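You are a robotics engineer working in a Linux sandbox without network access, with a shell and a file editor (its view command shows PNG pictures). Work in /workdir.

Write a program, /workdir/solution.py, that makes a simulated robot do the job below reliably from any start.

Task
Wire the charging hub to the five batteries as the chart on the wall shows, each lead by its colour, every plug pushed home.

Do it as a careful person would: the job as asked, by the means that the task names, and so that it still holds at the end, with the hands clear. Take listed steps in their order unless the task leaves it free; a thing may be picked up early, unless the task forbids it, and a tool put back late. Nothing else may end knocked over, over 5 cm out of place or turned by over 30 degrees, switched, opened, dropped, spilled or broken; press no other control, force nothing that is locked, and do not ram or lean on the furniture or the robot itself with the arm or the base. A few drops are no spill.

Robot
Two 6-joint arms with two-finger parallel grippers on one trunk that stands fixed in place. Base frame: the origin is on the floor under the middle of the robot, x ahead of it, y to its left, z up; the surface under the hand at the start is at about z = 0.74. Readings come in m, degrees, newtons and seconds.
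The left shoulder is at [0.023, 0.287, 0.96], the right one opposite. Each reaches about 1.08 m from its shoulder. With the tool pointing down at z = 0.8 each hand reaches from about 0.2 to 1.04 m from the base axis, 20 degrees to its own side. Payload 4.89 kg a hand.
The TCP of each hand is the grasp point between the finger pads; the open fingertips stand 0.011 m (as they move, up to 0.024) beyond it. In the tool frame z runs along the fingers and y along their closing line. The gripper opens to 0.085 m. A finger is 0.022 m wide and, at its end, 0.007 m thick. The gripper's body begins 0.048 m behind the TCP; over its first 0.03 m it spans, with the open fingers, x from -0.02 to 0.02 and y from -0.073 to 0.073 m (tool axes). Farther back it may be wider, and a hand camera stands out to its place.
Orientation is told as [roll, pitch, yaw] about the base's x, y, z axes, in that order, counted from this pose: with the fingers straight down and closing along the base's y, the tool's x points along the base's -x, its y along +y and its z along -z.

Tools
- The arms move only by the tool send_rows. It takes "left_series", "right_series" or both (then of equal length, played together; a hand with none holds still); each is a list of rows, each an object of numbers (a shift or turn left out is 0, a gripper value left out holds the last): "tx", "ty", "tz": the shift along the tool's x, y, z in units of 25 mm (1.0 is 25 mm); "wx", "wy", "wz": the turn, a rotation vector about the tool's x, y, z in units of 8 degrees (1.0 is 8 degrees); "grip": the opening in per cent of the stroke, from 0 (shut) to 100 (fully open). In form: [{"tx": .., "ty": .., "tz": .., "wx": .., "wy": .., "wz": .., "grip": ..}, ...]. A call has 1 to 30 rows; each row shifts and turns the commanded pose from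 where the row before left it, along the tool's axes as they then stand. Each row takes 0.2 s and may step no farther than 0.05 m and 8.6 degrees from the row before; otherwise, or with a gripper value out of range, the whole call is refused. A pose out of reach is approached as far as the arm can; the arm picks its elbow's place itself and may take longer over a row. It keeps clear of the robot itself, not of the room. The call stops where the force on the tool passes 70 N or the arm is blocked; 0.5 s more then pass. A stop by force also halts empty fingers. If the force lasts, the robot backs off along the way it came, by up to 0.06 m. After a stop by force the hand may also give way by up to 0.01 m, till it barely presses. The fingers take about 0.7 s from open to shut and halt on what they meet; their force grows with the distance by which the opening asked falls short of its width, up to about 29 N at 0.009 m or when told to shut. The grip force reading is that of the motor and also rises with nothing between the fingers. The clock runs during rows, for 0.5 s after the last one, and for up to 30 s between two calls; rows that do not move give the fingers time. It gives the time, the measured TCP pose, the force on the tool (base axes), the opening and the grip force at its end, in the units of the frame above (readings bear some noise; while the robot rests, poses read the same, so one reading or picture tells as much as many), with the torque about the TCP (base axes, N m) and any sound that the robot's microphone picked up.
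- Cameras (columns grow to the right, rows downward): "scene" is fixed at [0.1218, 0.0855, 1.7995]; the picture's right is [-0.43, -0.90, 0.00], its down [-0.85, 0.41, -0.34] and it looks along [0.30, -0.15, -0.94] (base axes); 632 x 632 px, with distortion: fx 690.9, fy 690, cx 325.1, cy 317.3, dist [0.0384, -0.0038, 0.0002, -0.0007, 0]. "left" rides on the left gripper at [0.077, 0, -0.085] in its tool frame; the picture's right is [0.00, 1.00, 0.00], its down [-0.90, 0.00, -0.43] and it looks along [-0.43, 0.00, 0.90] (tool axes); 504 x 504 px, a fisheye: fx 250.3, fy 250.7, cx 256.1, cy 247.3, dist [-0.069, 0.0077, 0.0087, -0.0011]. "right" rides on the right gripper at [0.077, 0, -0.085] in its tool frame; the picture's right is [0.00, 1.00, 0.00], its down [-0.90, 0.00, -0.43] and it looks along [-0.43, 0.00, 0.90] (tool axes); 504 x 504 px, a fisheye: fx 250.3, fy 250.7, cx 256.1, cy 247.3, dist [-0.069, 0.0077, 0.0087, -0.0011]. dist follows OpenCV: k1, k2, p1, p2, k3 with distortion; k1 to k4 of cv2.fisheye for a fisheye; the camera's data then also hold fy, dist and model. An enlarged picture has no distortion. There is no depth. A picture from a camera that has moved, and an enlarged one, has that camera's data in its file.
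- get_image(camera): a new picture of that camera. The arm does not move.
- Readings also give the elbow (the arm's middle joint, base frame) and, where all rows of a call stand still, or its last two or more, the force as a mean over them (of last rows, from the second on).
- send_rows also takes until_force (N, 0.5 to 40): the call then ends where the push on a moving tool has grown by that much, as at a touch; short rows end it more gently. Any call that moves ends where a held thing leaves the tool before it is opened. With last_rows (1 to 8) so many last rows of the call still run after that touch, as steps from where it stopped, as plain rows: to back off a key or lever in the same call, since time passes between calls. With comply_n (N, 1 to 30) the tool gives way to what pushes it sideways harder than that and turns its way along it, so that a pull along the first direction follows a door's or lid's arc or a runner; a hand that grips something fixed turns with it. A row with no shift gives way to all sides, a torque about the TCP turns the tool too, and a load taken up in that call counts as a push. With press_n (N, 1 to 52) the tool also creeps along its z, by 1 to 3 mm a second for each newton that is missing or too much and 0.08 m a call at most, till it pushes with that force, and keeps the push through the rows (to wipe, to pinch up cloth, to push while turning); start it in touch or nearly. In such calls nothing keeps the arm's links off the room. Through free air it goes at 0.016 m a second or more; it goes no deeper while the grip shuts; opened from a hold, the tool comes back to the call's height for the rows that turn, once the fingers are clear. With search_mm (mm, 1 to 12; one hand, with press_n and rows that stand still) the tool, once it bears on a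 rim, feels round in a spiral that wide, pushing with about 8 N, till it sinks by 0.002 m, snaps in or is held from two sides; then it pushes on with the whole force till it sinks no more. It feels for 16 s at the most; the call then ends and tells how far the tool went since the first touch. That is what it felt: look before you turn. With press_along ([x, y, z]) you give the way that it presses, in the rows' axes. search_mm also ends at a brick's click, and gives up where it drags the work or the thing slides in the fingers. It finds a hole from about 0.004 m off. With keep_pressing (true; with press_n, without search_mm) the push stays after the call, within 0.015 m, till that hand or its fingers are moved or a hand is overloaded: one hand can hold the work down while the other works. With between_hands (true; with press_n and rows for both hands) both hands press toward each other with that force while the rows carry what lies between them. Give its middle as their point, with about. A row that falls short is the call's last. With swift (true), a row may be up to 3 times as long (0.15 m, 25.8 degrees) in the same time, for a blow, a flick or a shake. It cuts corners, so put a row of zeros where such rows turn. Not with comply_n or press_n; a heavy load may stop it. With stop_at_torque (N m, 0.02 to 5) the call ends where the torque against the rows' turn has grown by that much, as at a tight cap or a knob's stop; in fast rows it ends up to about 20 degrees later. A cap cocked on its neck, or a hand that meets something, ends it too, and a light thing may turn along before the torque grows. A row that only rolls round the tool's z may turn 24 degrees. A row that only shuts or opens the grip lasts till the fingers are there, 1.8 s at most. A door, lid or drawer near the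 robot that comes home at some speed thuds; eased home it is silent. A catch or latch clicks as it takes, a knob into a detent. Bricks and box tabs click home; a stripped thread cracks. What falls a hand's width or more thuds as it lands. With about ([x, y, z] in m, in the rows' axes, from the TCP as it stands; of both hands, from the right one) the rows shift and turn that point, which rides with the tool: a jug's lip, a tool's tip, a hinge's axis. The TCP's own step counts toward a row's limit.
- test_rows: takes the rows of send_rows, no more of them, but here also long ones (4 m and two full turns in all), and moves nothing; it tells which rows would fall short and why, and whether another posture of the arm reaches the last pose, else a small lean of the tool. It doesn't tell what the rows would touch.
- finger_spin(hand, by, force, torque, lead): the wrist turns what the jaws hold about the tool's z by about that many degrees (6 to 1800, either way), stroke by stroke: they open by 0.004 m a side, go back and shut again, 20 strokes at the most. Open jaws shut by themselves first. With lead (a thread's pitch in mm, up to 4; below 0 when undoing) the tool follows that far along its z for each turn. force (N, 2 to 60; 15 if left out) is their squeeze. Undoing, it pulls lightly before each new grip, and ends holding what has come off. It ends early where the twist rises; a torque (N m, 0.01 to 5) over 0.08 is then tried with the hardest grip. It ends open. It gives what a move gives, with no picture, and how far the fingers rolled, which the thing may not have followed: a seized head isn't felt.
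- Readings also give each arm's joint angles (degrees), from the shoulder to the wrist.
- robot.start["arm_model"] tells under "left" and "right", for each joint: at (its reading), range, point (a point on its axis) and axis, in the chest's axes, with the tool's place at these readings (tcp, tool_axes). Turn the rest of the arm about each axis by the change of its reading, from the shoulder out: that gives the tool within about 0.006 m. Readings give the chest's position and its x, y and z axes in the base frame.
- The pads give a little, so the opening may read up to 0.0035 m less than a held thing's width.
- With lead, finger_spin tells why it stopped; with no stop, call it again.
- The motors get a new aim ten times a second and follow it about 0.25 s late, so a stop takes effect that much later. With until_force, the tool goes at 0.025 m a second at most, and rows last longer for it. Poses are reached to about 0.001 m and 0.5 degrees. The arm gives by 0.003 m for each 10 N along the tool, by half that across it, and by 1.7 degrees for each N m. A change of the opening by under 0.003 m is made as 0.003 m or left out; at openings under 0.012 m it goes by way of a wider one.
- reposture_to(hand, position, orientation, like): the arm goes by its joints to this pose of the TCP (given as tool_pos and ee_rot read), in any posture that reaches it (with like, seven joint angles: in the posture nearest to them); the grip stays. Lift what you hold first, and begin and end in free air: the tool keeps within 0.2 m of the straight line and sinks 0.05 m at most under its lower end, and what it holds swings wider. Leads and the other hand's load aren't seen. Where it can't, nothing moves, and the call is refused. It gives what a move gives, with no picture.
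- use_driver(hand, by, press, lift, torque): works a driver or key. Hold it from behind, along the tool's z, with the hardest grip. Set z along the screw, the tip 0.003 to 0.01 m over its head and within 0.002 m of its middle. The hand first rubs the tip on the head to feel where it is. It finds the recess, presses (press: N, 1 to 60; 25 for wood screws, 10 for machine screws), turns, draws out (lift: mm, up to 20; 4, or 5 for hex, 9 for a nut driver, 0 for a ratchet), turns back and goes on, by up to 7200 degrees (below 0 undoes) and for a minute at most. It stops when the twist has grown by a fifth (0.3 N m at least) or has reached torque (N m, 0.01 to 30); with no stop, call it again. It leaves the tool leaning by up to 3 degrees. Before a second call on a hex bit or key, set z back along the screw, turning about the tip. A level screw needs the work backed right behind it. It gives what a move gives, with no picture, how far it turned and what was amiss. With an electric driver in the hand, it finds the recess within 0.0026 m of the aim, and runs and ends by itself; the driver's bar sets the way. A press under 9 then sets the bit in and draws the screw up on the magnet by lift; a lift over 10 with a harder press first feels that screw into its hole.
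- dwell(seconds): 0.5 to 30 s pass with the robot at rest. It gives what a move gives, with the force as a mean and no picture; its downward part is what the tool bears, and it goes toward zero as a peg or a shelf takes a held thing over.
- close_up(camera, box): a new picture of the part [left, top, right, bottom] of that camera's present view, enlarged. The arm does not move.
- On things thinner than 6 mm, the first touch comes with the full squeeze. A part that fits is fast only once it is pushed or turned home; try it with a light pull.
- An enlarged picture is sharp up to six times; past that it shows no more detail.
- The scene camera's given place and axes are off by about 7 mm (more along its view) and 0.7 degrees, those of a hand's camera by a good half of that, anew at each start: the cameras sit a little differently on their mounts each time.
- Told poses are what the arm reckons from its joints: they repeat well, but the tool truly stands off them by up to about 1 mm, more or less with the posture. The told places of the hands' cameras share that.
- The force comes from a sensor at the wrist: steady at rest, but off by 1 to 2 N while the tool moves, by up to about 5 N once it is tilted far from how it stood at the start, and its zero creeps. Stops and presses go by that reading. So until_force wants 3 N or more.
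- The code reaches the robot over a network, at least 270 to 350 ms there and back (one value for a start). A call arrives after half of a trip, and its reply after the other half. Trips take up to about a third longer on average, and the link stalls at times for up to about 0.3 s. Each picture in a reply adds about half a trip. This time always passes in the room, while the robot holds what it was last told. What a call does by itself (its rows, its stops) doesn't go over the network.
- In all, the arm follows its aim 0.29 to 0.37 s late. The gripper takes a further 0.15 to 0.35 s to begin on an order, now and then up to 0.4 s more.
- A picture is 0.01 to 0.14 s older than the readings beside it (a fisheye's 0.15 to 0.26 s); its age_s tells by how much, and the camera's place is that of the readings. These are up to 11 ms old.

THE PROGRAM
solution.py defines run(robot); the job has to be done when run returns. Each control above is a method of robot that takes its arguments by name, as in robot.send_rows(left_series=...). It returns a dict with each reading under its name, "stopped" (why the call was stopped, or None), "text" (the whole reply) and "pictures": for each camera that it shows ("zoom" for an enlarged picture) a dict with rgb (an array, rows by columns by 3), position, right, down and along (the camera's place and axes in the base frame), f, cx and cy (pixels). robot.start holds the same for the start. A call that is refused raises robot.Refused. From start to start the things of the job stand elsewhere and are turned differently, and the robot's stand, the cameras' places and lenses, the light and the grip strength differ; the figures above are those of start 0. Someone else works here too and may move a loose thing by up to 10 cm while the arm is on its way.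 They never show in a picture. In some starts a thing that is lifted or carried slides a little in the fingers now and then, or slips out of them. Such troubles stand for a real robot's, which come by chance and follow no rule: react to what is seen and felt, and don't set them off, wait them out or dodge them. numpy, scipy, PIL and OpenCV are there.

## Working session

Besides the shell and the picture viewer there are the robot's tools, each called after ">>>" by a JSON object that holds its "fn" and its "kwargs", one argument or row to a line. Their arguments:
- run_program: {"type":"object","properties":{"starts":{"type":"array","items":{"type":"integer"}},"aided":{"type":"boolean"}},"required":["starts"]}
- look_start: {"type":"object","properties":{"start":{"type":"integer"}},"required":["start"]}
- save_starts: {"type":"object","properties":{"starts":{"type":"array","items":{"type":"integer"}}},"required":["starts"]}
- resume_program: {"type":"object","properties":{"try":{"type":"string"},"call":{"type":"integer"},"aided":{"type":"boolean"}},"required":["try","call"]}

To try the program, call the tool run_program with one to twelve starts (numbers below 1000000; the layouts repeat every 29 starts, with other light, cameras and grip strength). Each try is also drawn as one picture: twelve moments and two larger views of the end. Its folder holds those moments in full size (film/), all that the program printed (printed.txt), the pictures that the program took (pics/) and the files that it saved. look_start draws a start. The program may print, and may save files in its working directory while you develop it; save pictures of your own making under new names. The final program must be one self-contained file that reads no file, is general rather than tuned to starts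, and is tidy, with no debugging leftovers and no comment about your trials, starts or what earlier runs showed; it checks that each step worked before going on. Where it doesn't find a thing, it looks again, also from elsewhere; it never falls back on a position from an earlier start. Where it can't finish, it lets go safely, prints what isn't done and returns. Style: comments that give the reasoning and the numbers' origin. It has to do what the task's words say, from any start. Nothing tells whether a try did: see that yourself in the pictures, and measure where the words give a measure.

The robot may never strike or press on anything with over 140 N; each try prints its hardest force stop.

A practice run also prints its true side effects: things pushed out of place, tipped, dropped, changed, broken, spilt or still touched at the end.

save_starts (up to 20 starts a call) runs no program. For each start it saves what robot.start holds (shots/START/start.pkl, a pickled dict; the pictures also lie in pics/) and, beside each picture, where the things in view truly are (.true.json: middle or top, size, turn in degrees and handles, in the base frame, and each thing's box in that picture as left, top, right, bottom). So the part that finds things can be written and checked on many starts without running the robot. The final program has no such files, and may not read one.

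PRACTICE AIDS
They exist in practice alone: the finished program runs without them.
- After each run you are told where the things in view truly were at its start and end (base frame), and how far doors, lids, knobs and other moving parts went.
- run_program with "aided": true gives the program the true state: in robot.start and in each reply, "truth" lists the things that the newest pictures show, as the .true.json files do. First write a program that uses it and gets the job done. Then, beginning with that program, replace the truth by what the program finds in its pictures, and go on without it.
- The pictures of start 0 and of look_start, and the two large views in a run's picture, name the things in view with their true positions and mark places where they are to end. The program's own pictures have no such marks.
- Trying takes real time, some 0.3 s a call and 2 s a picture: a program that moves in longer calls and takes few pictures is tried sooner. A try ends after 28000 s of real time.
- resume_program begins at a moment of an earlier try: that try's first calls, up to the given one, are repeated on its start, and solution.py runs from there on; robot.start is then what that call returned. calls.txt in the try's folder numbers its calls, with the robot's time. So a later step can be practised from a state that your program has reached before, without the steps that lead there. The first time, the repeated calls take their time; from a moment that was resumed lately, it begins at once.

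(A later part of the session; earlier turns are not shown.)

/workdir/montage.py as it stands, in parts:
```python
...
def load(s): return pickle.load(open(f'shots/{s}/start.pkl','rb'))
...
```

View /workdir/v/m0.png

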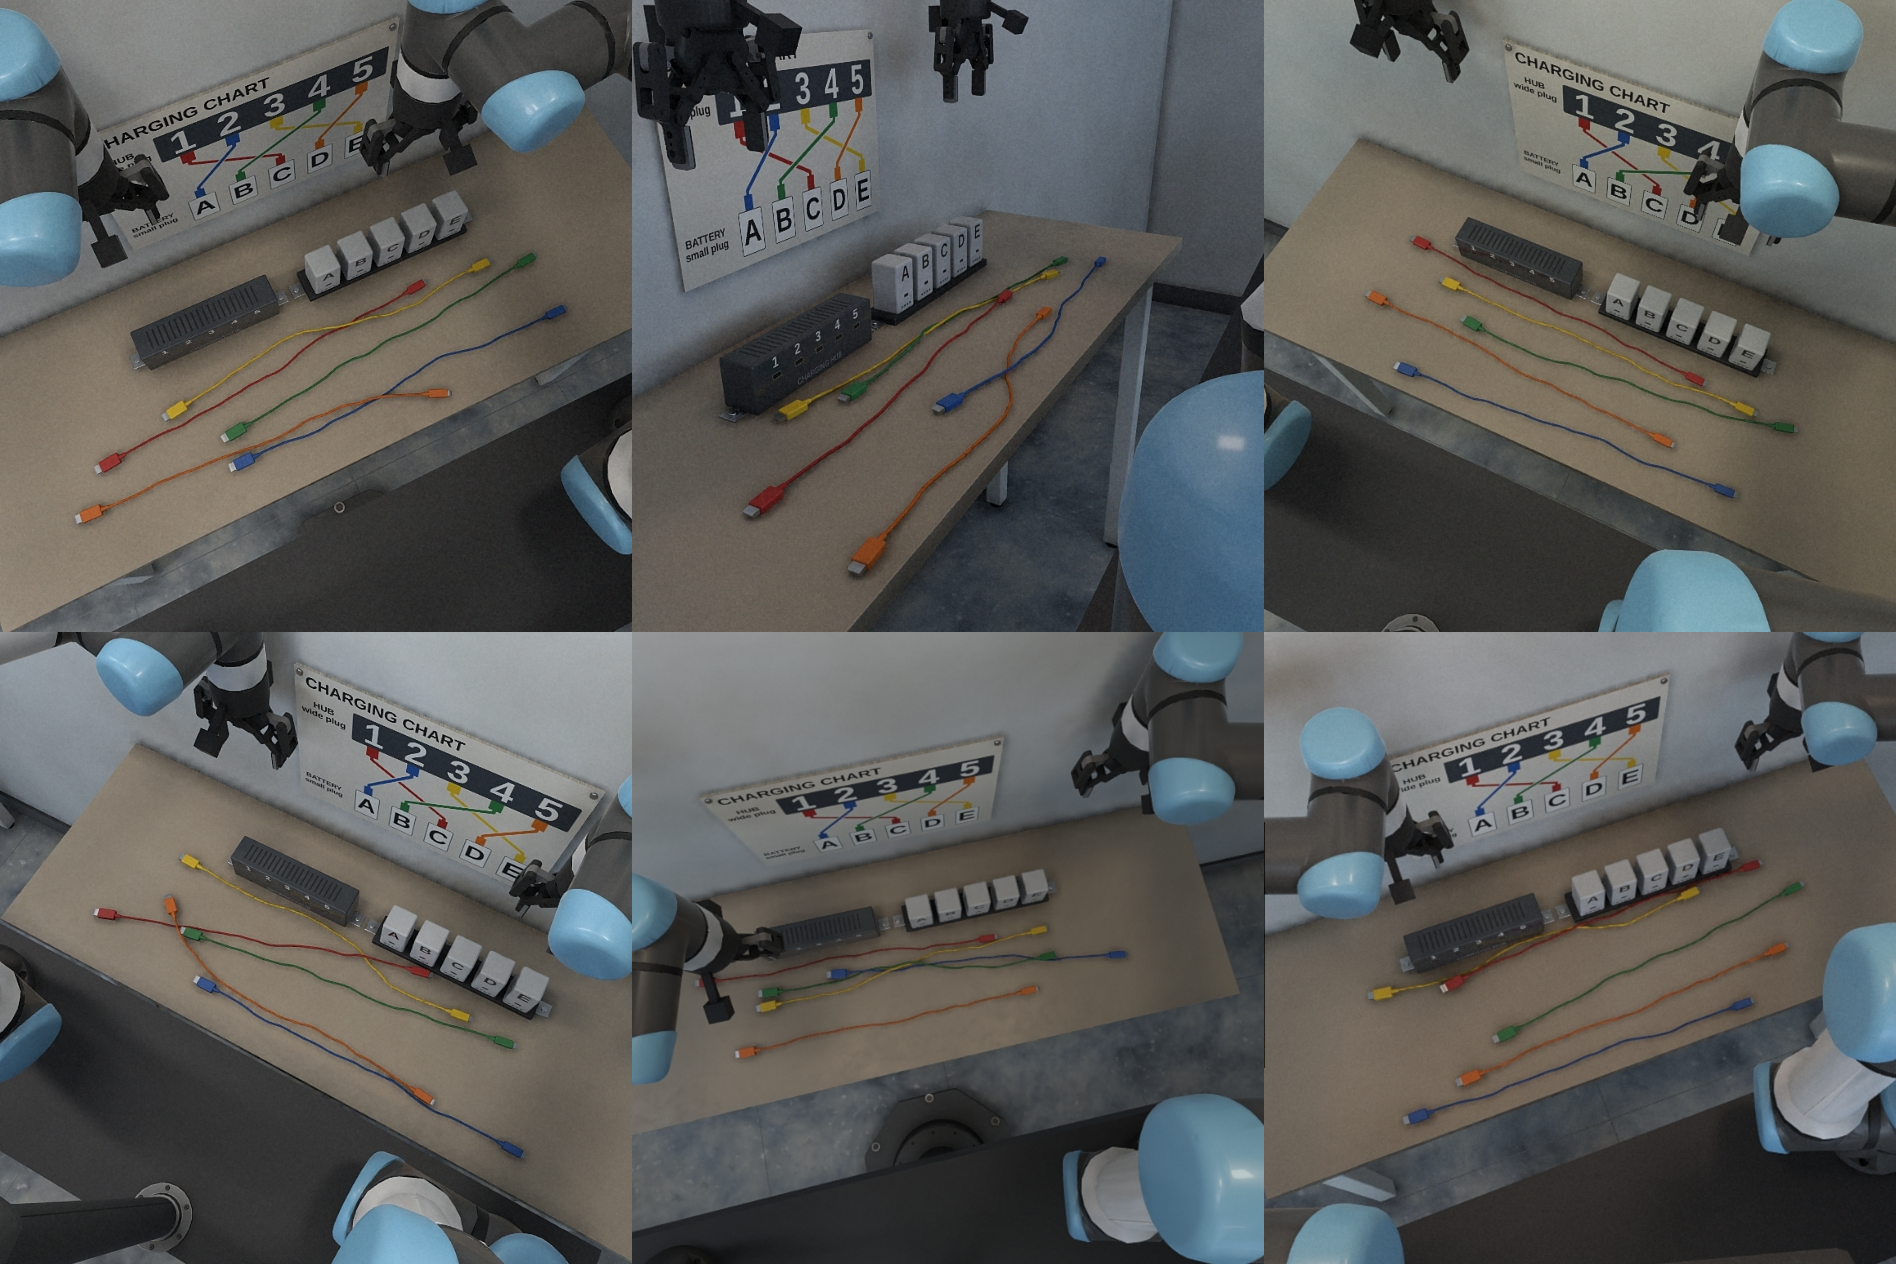

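View /workdir/v/m1.png

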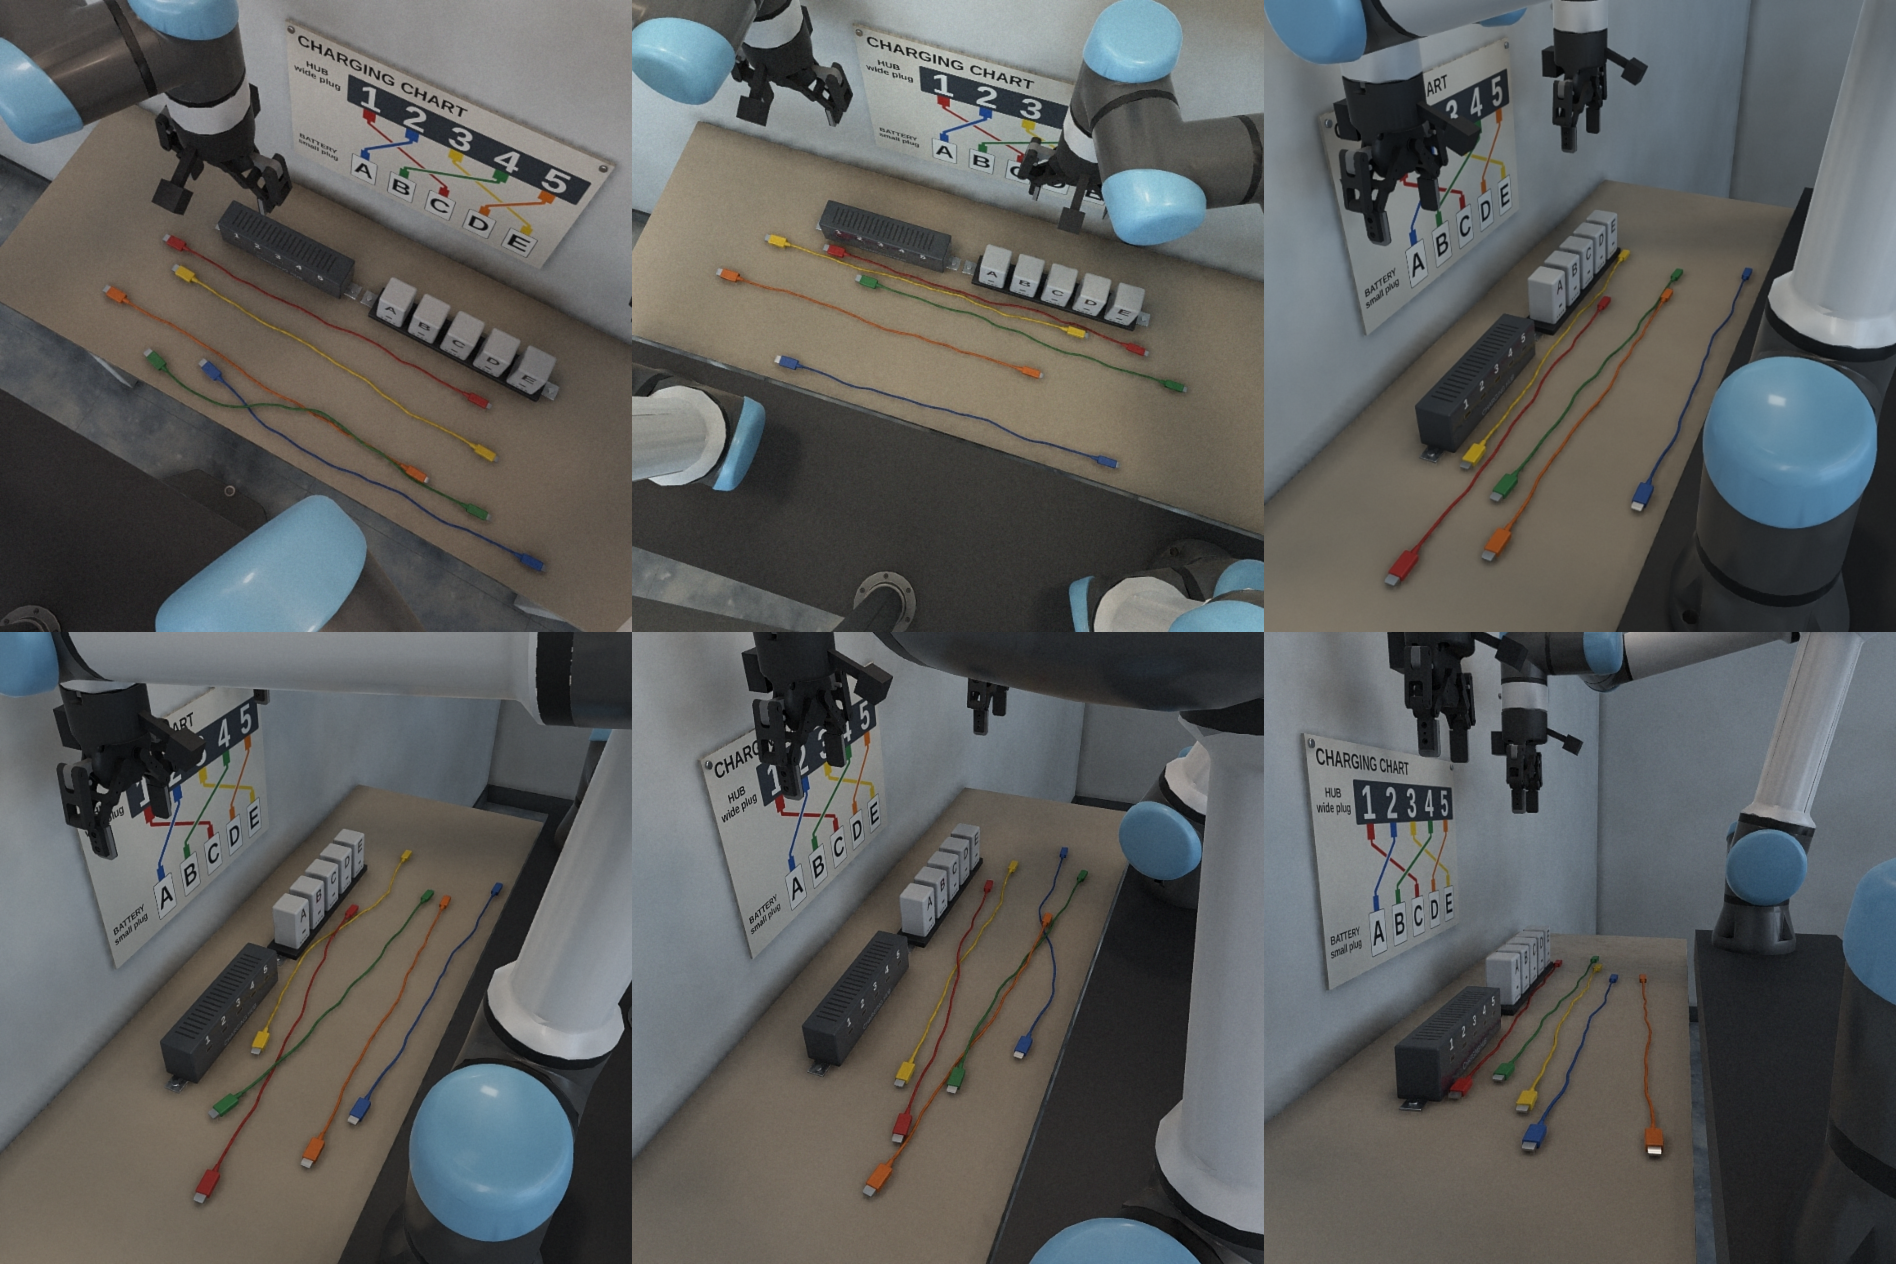

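View /workdir/v/m2.png

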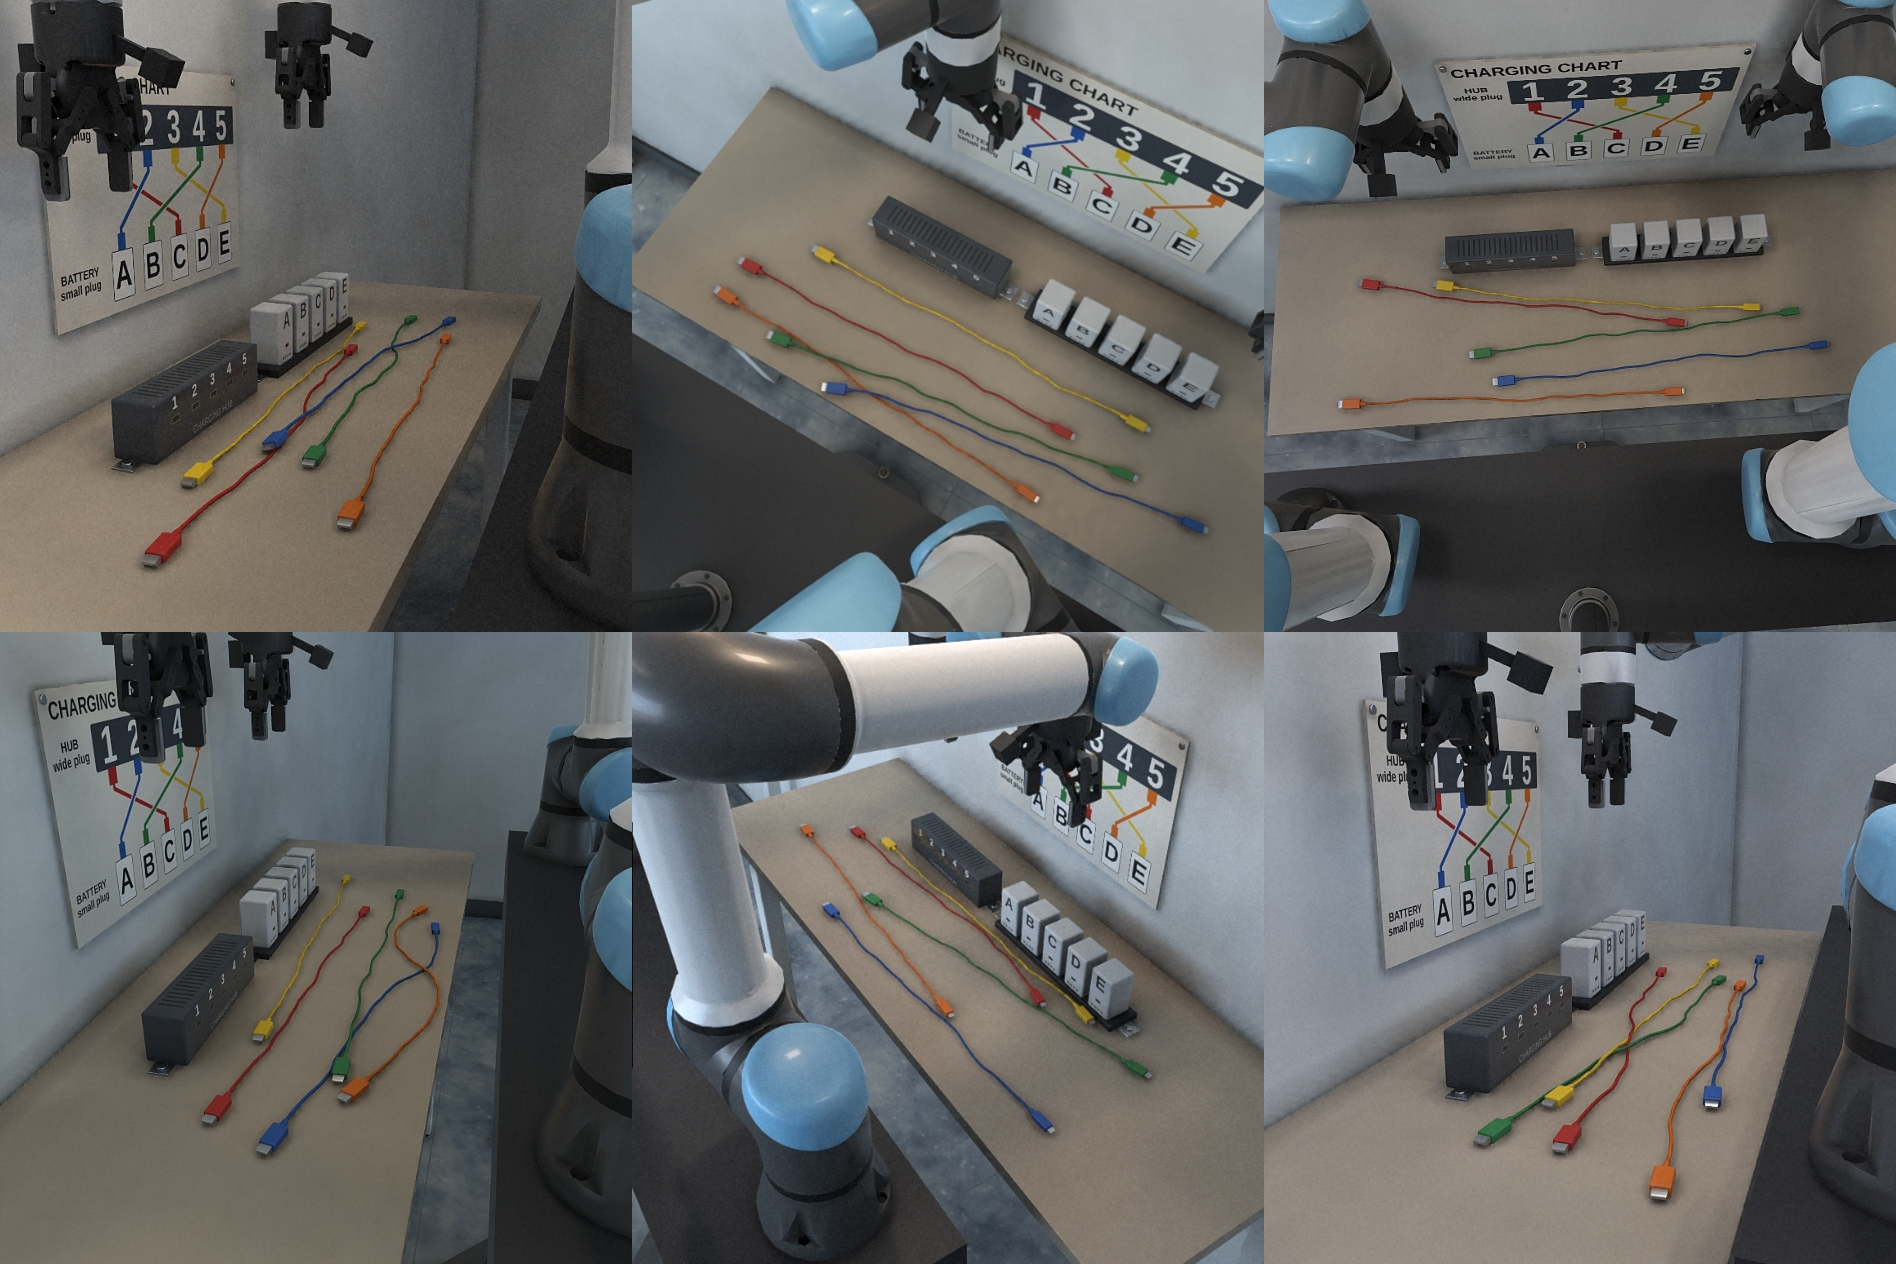

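View /workdir/v/m3.png

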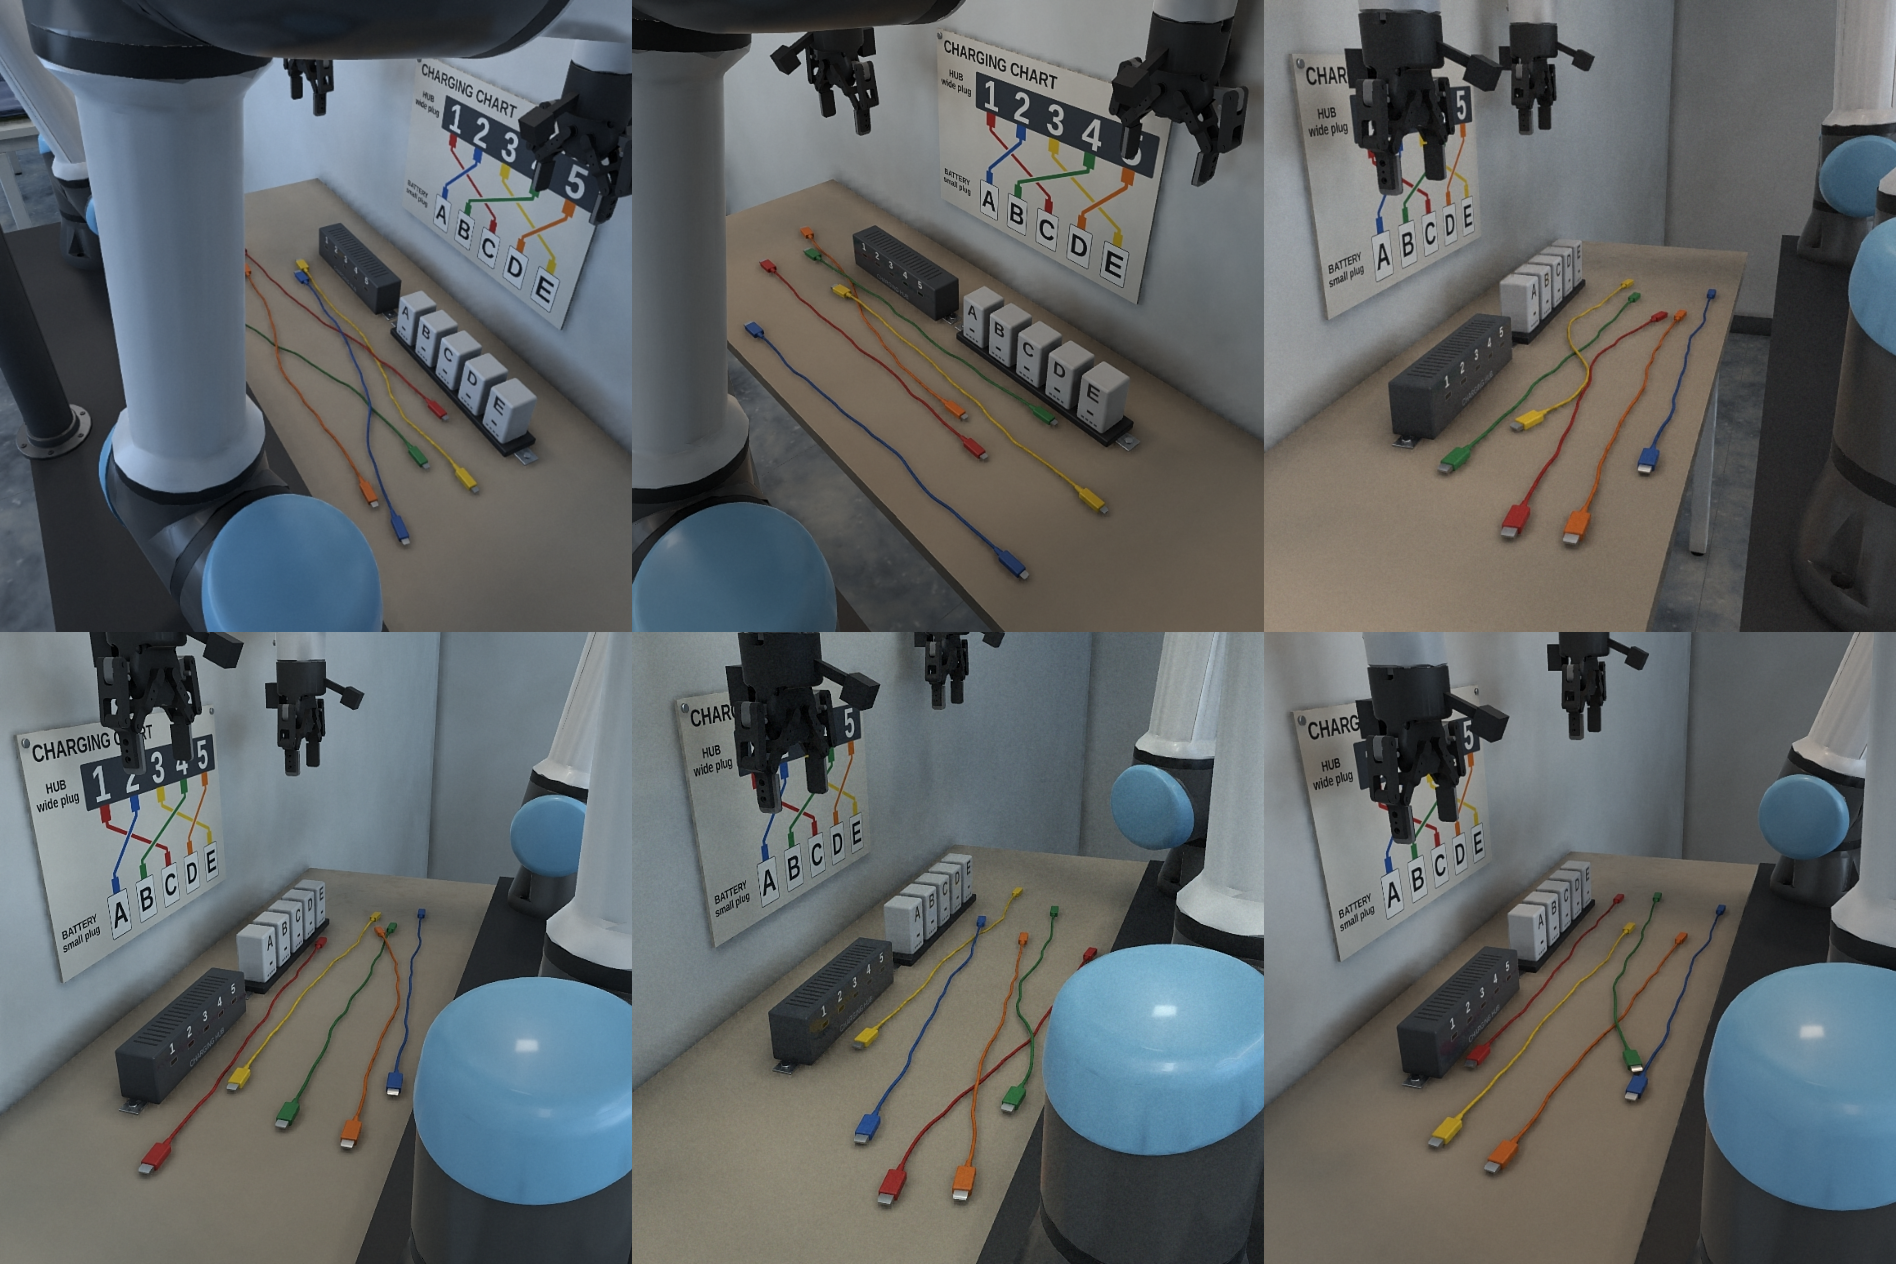

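View /workdir/v/m4.png

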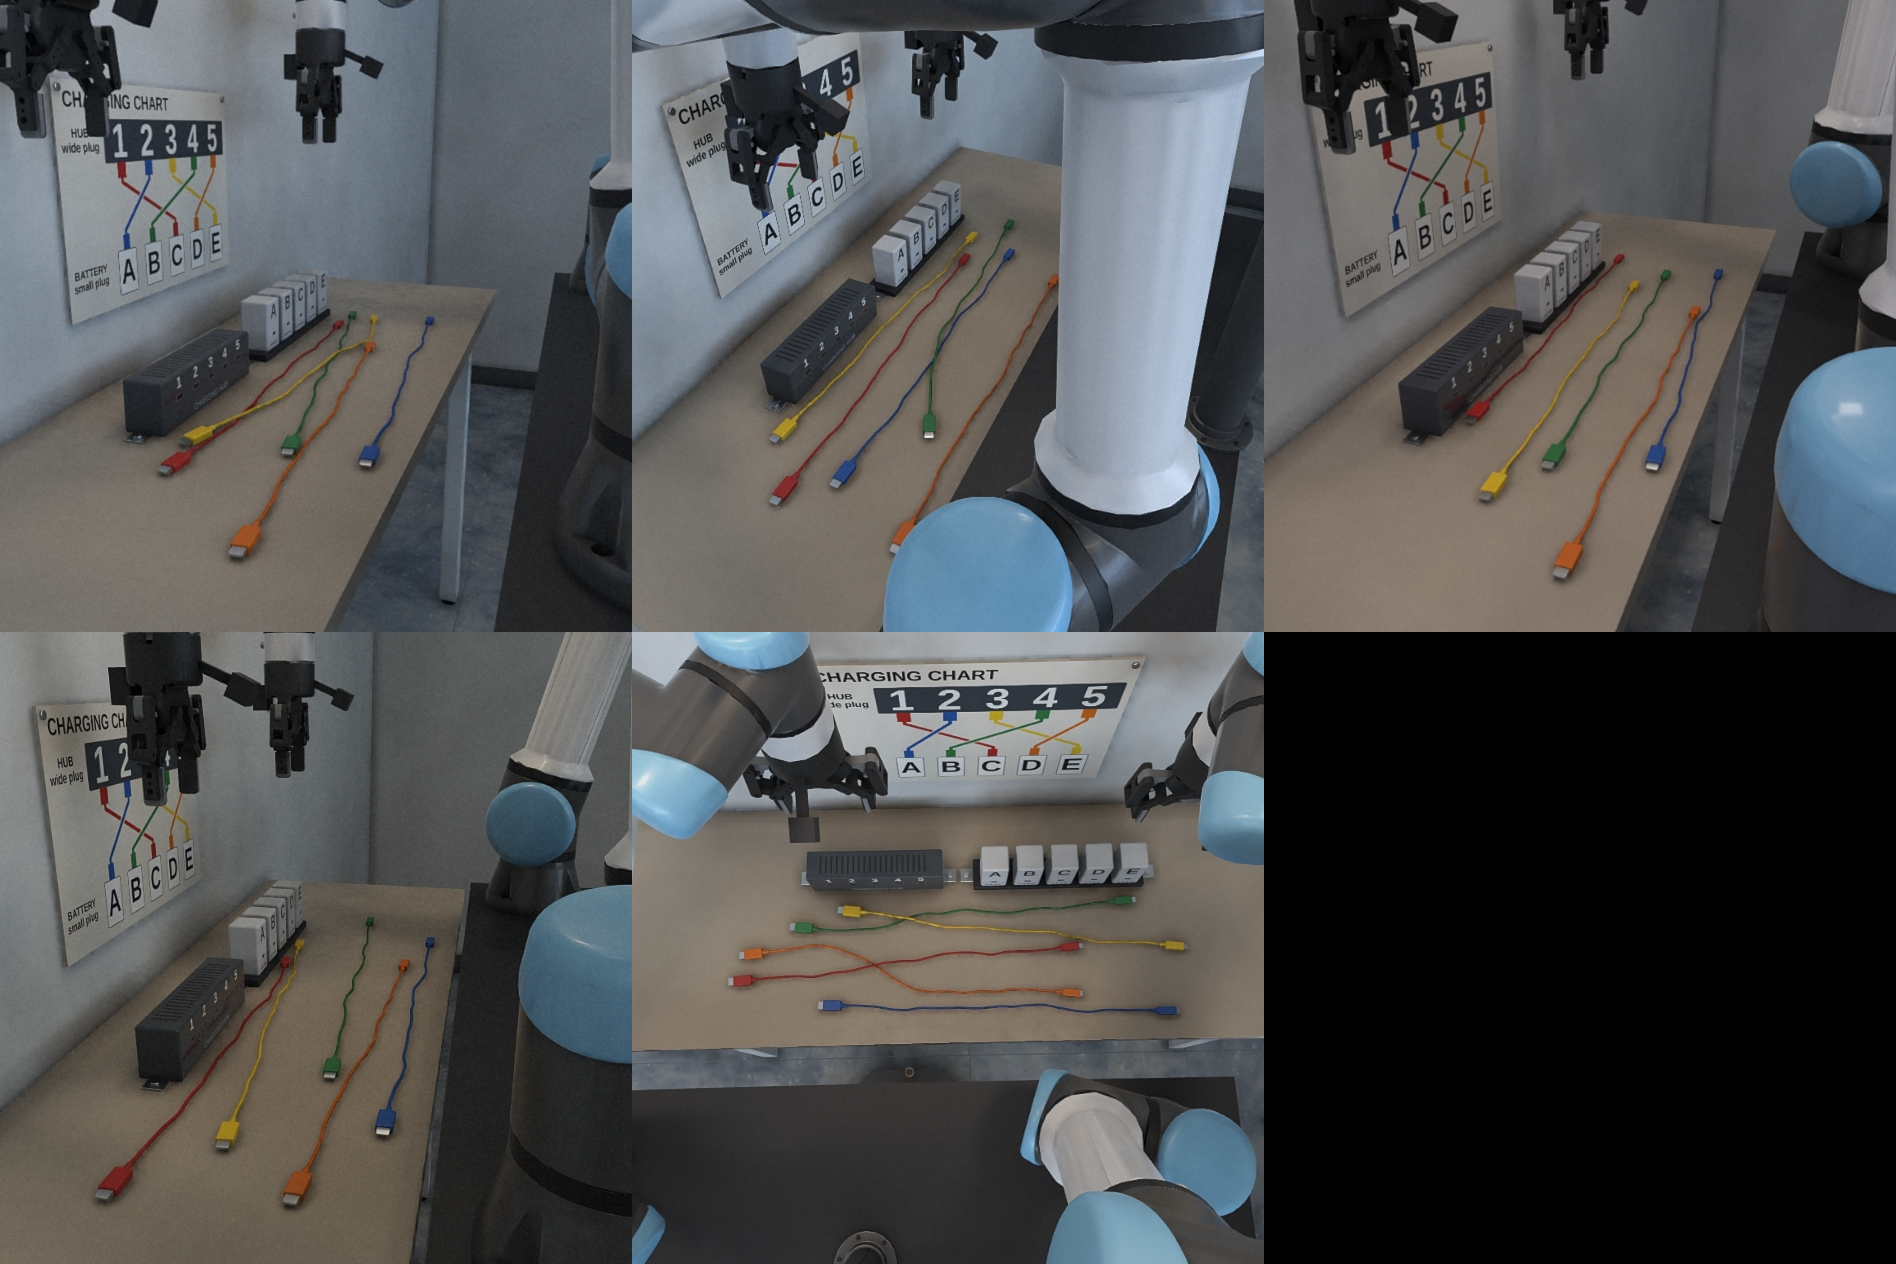

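```bash
cd /workdir; python3 - <<'E'
import pickle, json, numpy as np
np.set_printoptions(precision=3,suppress=True,linewidth=200)
for s in range(29):
    d=pickle.load(open(f'shots/{s}/start.pkl','rb'))
    th={}
    for c in ['scene','left','right']:
        for t in json.load(open(f'shots/{s}/pics/000_{c}.true.json'))['things']: th[t['name']]=t
    print(s,'L',d['left_tool_pos'],d['left_ee_rot'],'R',d['right_tool_pos'],'cam',d['pictures']['scene']['position'],d['pictures']['scene']['f'],d['pictures']['left']['f'], d['chest position'])
    print('   ',' '.join(f"{n[0]}{n.split()[1][0]}({t['centre'][0]:.2f},{t['centre'][1]:.2f},{t['centre'][2]*1000:.0f},{t['yaw']:.0f})" for n,t in th.items() if 'plug' in n))
E
```

```text
0 L [0.5417, 0.1464, 1.0943] [0.0, 0.0, 0.0] R [0.5108, -0.2303, 1.0405] cam [0.122 0.086 1.8  ] 690.9 250.3 [-0.0001, 0.0002, 0.9599]
    rw(0.38,0.31,744,6) rs(0.44,-0.23,744,-174) bw(0.30,0.13,744,0) bs(0.30,-0.42,744,-180) yw(0.41,0.19,744,8) ys(0.43,-0.35,744,-179) gw(0.35,0.12,744,6) gs(0.40,-0.42,744,-174) ow(0.33,0.36,744,-3) os(0.27,-0.18,745,157)
1 L [0.5815, 0.1691, 1.04] [0.0, 0.1, 0.0] R [0.6103, -0.365, 1.0329] cam [0.059 0.676 1.173] 732.6 250.3 [0.0001, -0.0001, 0.9599]
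    rw(0.48,0.27,744,0) rs(0.49,-0.28,746,-180) bw(0.42,0.03,744,-12) bs(0.42,-0.51,744,-178) yw(0.56,0.13,744,-8) ys(0.47,-0.41,744,161) gw(0.53,0.07,744,-1) gs(0.48,-0.48,744,169) ow(0.36,0.28,744,4) os(0.42,-0.25,744,178)
2 L [0.5831, 0.2938, 1.0968] [0.0, -0.1, -0.1] R [0.5292, -0.1833, 1.0771] cam [ 0.045 -0.18   1.745] 628.2 250.3 [0.0001, -0.0001, 0.9601]
    rw(0.48,0.33,744,-4) rs(0.44,-0.21,744,176) bw(0.26,0.23,744,3) bs(0.29,-0.32,744,-177) yw(0.43,0.24,744,-1) ys(0.43,-0.31,744,178) gw(0.38,0.17,744,-5) gs(0.42,-0.37,744,-166) ow(0.35,0.34,744,-3) os(0.33,-0.20,744,177)
3 L [0.5269, 0.19, 1.0057] [-0.1, 0.0, 0.1] R [0.4744, -0.2981, 1.0107] cam [ 0.05  -0.18   1.776] 640.6 250.3 [0.0001, 0.0002, 0.9599]
    rw(0.27,0.36,744,19) rs(0.43,-0.17,745,-169) bw(0.24,0.14,744,0) bs(0.24,-0.41,744,180) yw(0.42,0.29,744,-2) ys(0.39,-0.25,744,-173) gw(0.31,0.21,744,8) gs(0.38,-0.33,744,-172) ow(0.33,0.27,746,-42) os(0.24,-0.26,744,174)
4 L [0.5374, 0.159, 1.0387] [0.0, 0.0, 0.0] R [0.6745, -0.4293, 1.0536] cam [ 0.345 -0.108  1.844] 552.7 250.3 [-0.0001, 0.0, 0.9599]
    rw(0.58,0.33,744,-5) rs(0.54,-0.22,744,177) bw(0.54,0.08,745,-7) bs(0.45,-0.46,744,170) yw(0.51,0.22,744,1) ys(0.54,-0.33,744,-179) gw(0.53,0.21,744,-6) gs(0.48,-0.33,747,-180) ow(0.43,0.27,744,-1) os(0.42,-0.28,744,179)
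5 L [0.5492, 0.1109, 1.0962] [0.0, 0.0, 0.0] R [0.5769, -0.4528, 1.0265] cam [0.025 0.056 2.096] 852.9 250.3 [-0.0, -0.0001, 0.9601]
    rw(0.51,0.10,746,10) rs(0.53,-0.44,744,178) bw(0.32,0.22,744,-1) bs(0.31,-0.33,744,179) yw(0.53,0.22,744,-7) ys(0.52,-0.32,744,-174) gw(0.39,0.05,744,8) gs(0.47,-0.49,744,-172) ow(0.35,0.13,744,3) os(0.38,-0.42,744,-177)
6 L [0.4745, -0.006, 1.11] [0.1, 0.0, 0.1] R [0.5686, -0.5176, 1.0697] cam [ 0.175 -0.287  1.779] 690.9 250.3 [-0.0, 0.0001, 0.9601]
    rw(0.50,0.17,744,0) rs(0.50,-0.38,744,180) bw(0.34,0.00,744,-13) bs(0.32,-0.54,744,-178) yw(0.46,0.12,744,-3) ys(0.43,-0.42,744,177) gw(0.31,0.09,744,-15) gs(0.35,-0.45,744,-177) ow(0.38,0.20,744,-2) os(0.35,-0.34,744,178)
7 L [0.4824, 0.2855, 1.0853] [0.0, 0.0, 0.0] R [0.4666, -0.0841, 1.0737] cam [ 0.06  -0.054  1.801] 639.0 250.3 [0.0, 0.0, 0.96]
    rw(0.42,0.28,744,-1) rs(0.41,-0.27,744,174) bw(0.21,0.28,744,0) bs(0.21,-0.27,744,-180) yw(0.41,0.38,744,0) ys(0.41,-0.17,744,180) gw(0.39,0.20,744,-2) gs(0.37,-0.34,744,178) ow(0.33,0.44,744,-1) os(0.32,-0.11,744,179)
8 L [0.4966, 0.2601, 1.0274] [0.0, 0.0, 0.1] R [0.4568, -0.126, 1.0021] cam [0.036 0.841 1.352] 714.7 250.3 [-0.0, 0.0002, 0.96]
    rw(0.40,0.47,744,0) rs(0.40,-0.08,744,180) bw(0.21,0.28,744,0) bs(0.21,-0.26,744,-180) yw(0.42,0.30,744,1) ys(0.43,-0.25,744,-179) gw(0.36,0.33,744,-4) gs(0.32,-0.21,744,176) ow(0.33,0.41,744,-1) os(0.31,-0.14,744,179)
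9 L [0.4925, 0.2671, 1.0929] [0.0, 0.0, -0.1] R [0.5434, -0.1368, 1.1057] cam [0.039 0.739 1.443] 677.0 250.3 [0.0001, 0.0001, 0.9599]
    rw(0.35,0.42,744,6) rs(0.41,-0.12,745,179) bw(0.23,0.25,744,-3) bs(0.20,-0.29,744,177) yw(0.40,0.21,744,11) ys(0.39,-0.33,744,-180) gw(0.39,0.32,745,-19) gs(0.31,-0.22,744,174) ow(0.26,0.33,744,1) os(0.27,-0.22,744,-179)
10 L [0.4742, 0.0148, 1.1115] [0.0, 0.0, 0.0] R [0.4072, -0.3864, 1.051] cam [0.081 0.587 1.393] 652.4 250.3 [-0.0, -0.0, 0.9598]
    rw(0.32,0.16,744,8) rs(0.40,-0.38,744,-172) bw(0.23,-0.01,744,-3) bs(0.30,-0.55,744,-174) yw(0.36,0.09,744,3) ys(0.38,-0.46,744,-178) gw(0.29,0.07,745,5) gs(0.25,-0.47,744,175) ow(0.32,0.24,744,-8) os(0.27,-0.31,747,-178)
11 L [0.4744, 0.0195, 1.1116] [0.0, -0.1, 0.1] R [0.4653, -0.3124, 1.048] cam [0.199 0.718 1.053] 604.5 250.3 [0.0001, 0.0001, 0.9601]
    rw(0.43,0.13,744,0) rs(0.43,-0.42,744,-180) bw(0.33,0.21,744,-2) bs(0.31,-0.34,744,178) yw(0.35,0.14,744,2) ys(0.35,-0.40,744,176) gw(0.40,0.08,744,-3) gs(0.36,-0.47,744,177) ow(0.21,0.20,744,5) os(0.26,-0.35,744,-175)
12 L [0.5518, 0.3002, 1.0072] [0.0, -0.1, 0.1] R [0.5344, -0.1692, 1.0585] cam [0.094 0.9   1.073] 787.1 250.3 [-0.0001, 0.0001, 0.9599]
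    rw(0.40,0.43,744,5) rs(0.44,-0.11,744,-177) bw(0.41,0.22,747,2) bs(0.35,-0.32,744,171) yw(0.44,0.31,744,3) ys(0.47,-0.23,744,-177) gw(0.36,0.24,744,5) gs(0.41,-0.30,744,176) ow(0.29,0.33,744,4) os(0.33,-0.21,744,-176)
13 L [0.5604, -0.0131, 1.0521] [0.0, 0.0, 0.0] R [0.4628, -0.472, 1.0867] cam [ 0.116 -0.266  1.788] 703.5 250.3 [-0.0, 0.0, 0.96]
    rw(0.35,0.25,744,2) rs(0.36,-0.30,744,-178) bw(0.25,0.02,745,23) bs(0.34,-0.52,744,-173) yw(0.42,0.16,744,0) ys(0.43,-0.39,744,-180) gw(0.27,0.14,745,8) gs(0.35,-0.41,744,-172) ow(0.29,0.25,744,-3) os(0.26,-0.30,744,177)
14 L [0.5251, 0.1965, 1.0821] [0.0, 0.0, 0.0] R [0.5914, -0.3341, 1.0052] cam [ 0.103 -0.007  1.814] 632.2 250.3 [0.0003, -0.0, 0.9599]
    rw(0.48,0.35,744,-12) rs(0.37,-0.19,744,169) bw(0.29,0.12,744,3) bs(0.31,-0.43,744,-177) yw(0.47,0.22,744,-13) ys(0.39,-0.32,744,175) gw(0.34,0.15,744,4) gs(0.38,-0.39,744,-176) ow(0.27,0.38,744,-2) os(0.25,-0.17,744,178)
15 L [0.4969, 0.2592, 1.0798] [0.0, 0.0, -0.1] R [0.5387, -0.1542, 1.0386] cam [0.195 0.876 1.181] 692.3 250.3 [0.0001, -0.0001, 0.9599]
    rw(0.43,0.37,744,-4) rs(0.39,-0.18,744,176) bw(0.36,0.40,744,-10) bs(0.27,-0.14,744,-170) yw(0.43,0.22,744,2) ys(0.45,-0.33,744,-178) gw(0.33,0.27,745,3) gs(0.34,-0.27,744,-179) ow(0.30,0.30,744,-23) os(0.30,-0.20,744,157)
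16 L [0.5475, 0.1207, 1.0258] [0.0, 0.0, 0.0] R [0.5141, -0.2233, 1.0684] cam [-0.118 -0.96   1.654] 852.9 250.3 [-0.0, 0.0002, 0.9598]
    rw(0.48,0.30,744,4) rs(0.49,-0.25,744,170) bw(0.33,0.11,744,3) bs(0.36,-0.43,744,-177) yw(0.51,0.23,744,2) ys(0.53,-0.31,744,176) gw(0.40,0.10,744,13) gs(0.52,-0.43,744,-167) ow(0.40,0.36,744,-4) os(0.36,-0.19,744,176)
17 L [0.4652, 0.3122, 1.0292] [0.1, 0.1, -0.1] R [0.4611, -0.1074, 1.0111] cam [0.117 0.893 1.056] 734.4 250.3 [-0.0001, -0.0002, 0.96]
    rw(0.33,0.37,744,4) rs(0.40,-0.17,744,-175) bw(0.23,0.24,744,9) bs(0.26,-0.30,744,-178) yw(0.37,0.29,744,-7) ys(0.33,-0.25,744,175) gw(0.40,0.38,744,-8) gs(0.30,-0.16,744,169) ow(0.24,0.41,744,8) os(0.27,-0.14,744,178)
18 L [0.4408, 0.3463, 1.0358] [-0.3, -0.1, 0.3] R [0.5352, -0.1673, 1.0648] cam [-0.015 -0.597  1.388] 596.5 250.3 [0.0001, -0.0001, 0.9599]
    rw(0.30,0.39,744,11) rs(0.41,-0.15,744,-176) bw(0.37,0.24,744,1) bs(0.25,-0.29,744,170) yw(0.39,0.28,744,-4) ys(0.37,-0.27,744,-180) gw(0.22,0.32,744,1) gs(0.33,-0.21,744,-179) ow(0.29,0.32,744,-4) os(0.24,-0.23,744,175)
19 L [0.5333, 0.1714, 1.0185] [-0.1, 0.1, 0.1] R [0.641, -0.3037, 1.0802] cam [ 0.008 -0.691  1.408] 689.6 250.3 [0.0001, -0.0001, 0.9599]
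    rw(0.42,0.30,744,-1) rs(0.41,-0.25,744,180) bw(0.32,0.15,744,2) bs(0.33,-0.40,744,-178) yw(0.48,0.15,745,6) ys(0.46,-0.40,744,178) gw(0.50,0.28,744,2) gs(0.52,-0.27,744,-178) ow(0.53,0.35,744,-11) os(0.44,-0.18,744,-178)
20 L [0.5255, 0.1941, 1.0061] [0.0, 0.0, -0.1] R [0.5664, -0.2824, 1.0162] cam [0.158 0.844 1.121] 708.1 250.3 [0.0, -0.0001, 0.9602]
    rw(0.36,0.36,744,3) rs(0.33,-0.17,744,159) bw(0.27,0.24,744,0) bs(0.27,-0.31,744,-180) yw(0.41,0.19,744,-25) ys(0.42,-0.33,744,169) gw(0.45,0.29,744,-7) gs(0.39,-0.26,744,173) ow(0.30,0.36,744,1) os(0.30,-0.19,744,173)
21 L [0.4641, 0.0986, 1.0987] [0.0, 0.0, 0.0] R [0.4648, -0.3128, 1.0303] cam [0.063 0.732 1.195] 683.1 250.3 [-0.0002, -0.0001, 0.96]
    rw(0.40,0.28,744,2) rs(0.42,-0.27,744,-177) bw(0.21,0.09,744,9) bs(0.29,-0.45,744,-171) yw(0.38,0.14,744,4) ys(0.37,-0.41,744,177) gw(0.30,0.18,744,3) gs(0.33,-0.37,744,-178) ow(0.23,0.19,744,5) os(0.34,-0.34,745,-151)
22 L [0.4627, 0.1046, 1.0355] [0.0, 0.0, 0.0] R [0.5228, -0.5041, 1.0641] cam [0.041 0.777 1.207] 756.0 250.3 [-0.0002, 0.0, 0.9601]
    rw(0.28,0.30,744,6) rs(0.21,-0.24,744,174) bw(0.33,0.24,744,7) bs(0.40,-0.31,745,-168) yw(0.41,0.09,744,-3) ys(0.38,-0.46,744,180) gw(0.21,0.14,744,-3) gs(0.29,-0.39,744,-170) ow(0.22,0.28,744,10) os(0.31,-0.26,744,-170)
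23 L [0.4669, 0.0835, 1.0128] [0.0, 0.0, 0.0] R [0.4328, -0.3561, 1.0551] cam [0.086 0.703 1.186] 688.3 250.3 [-0.0001, 0.0002, 0.96]
    rw(0.42,0.10,744,-2) rs(0.40,-0.44,744,178) bw(0.23,0.11,744,-3) bs(0.21,-0.43,744,178) yw(0.39,0.24,744,-4) ys(0.35,-0.31,744,176) gw(0.25,0.07,745,29) gs(0.34,-0.47,744,-176) ow(0.32,0.25,744,-7) os(0.26,-0.29,744,173)
24 L [0.5943, 0.3078, 1.0707] [0.0, 0.0, 0.0] R [0.5227, -0.2023, 1.0561] cam [0.146 0.888 1.071] 722.7 250.3 [0.0, -0.0, 0.9601]
    rw(0.50,0.31,744,-5) rs(0.50,-0.24,744,-177) bw(0.32,0.23,744,4) bs(0.36,-0.31,744,-176) yw(0.51,0.25,745,-16) ys(0.45,-0.29,744,-166) gw(0.40,0.23,744,10) gs(0.50,-0.30,744,-170) ow(0.37,0.41,744,5) os(0.42,-0.13,744,-175)
25 L [0.4706, 0.0598, 1.0302] [0.0, -0.1, 0.0] R [0.4533, -0.3299, 1.0058] cam [-0.013  0.593  1.395] 618.7 250.3 [-0.0001, 0.0001, 0.9602]
    rw(0.37,0.28,744,1) rs(0.38,-0.27,744,-179) bw(0.32,0.23,744,-1) bs(0.31,-0.32,744,179) yw(0.43,0.20,744,-3) ys(0.40,-0.35,744,177) gw(0.26,0.11,744,26) gs(0.35,-0.42,744,-175) ow(0.21,0.27,744,0) os(0.21,-0.28,744,180)
26 L [0.5423, 0.1426, 1.072] [0.0, 0.0, 0.0] R [0.5358, -0.4474, 1.0708] cam [0.1   0.743 1.202] 723.6 250.3 [-0.0, 0.0001, 0.96]
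    rw(0.48,0.10,744,0) rs(0.48,-0.45,744,-180) bw(0.26,0.12,744,4) bs(0.29,-0.43,744,-176) yw(0.40,0.22,744,2) ys(0.41,-0.33,744,-178) gw(0.36,0.15,744,2) gs(0.38,-0.40,744,-178) ow(0.29,0.28,744,1) os(0.30,-0.26,744,-179)
27 L [0.4701, 0.0627, 1.0379] [0.0, -0.1, -0.1] R [0.4451, -0.3409, 1.021] cam [0.149 0.823 1.138] 762.1 250.3 [-0.0002, -0.0002, 0.96]
    rw(0.43,0.33,744,-2) rs(0.43,-0.21,744,-172) bw(0.22,0.19,744,0) bs(0.22,-0.35,744,-180) yw(0.36,0.24,744,7) ys(0.42,-0.30,744,-173) gw(0.29,0.10,744,4) gs(0.33,-0.45,744,-176) ow(0.28,0.31,744,-3) os(0.25,-0.24,744,177)
28 L [0.4742, 0.0092, 1.1075] [0.0, 0.0, 0.0] R [0.4708, -0.4074, 1.0732] cam [ 0.131 -0.132  1.779] 628.7 250.3 [-0.0002, -0.0, 0.9598]
    rw(0.34,0.22,744,5) rs(0.38,-0.33,744,-175) bw(0.29,0.07,744,-2) bs(0.27,-0.48,744,178) yw(0.45,0.04,744,-6) ys(0.38,-0.50,744,172) gw(0.43,0.12,744,-5) gs(0.46,-0.42,744,-176) ow(0.38,0.20,744,8) os(0.31,-0.32,744,173)
```

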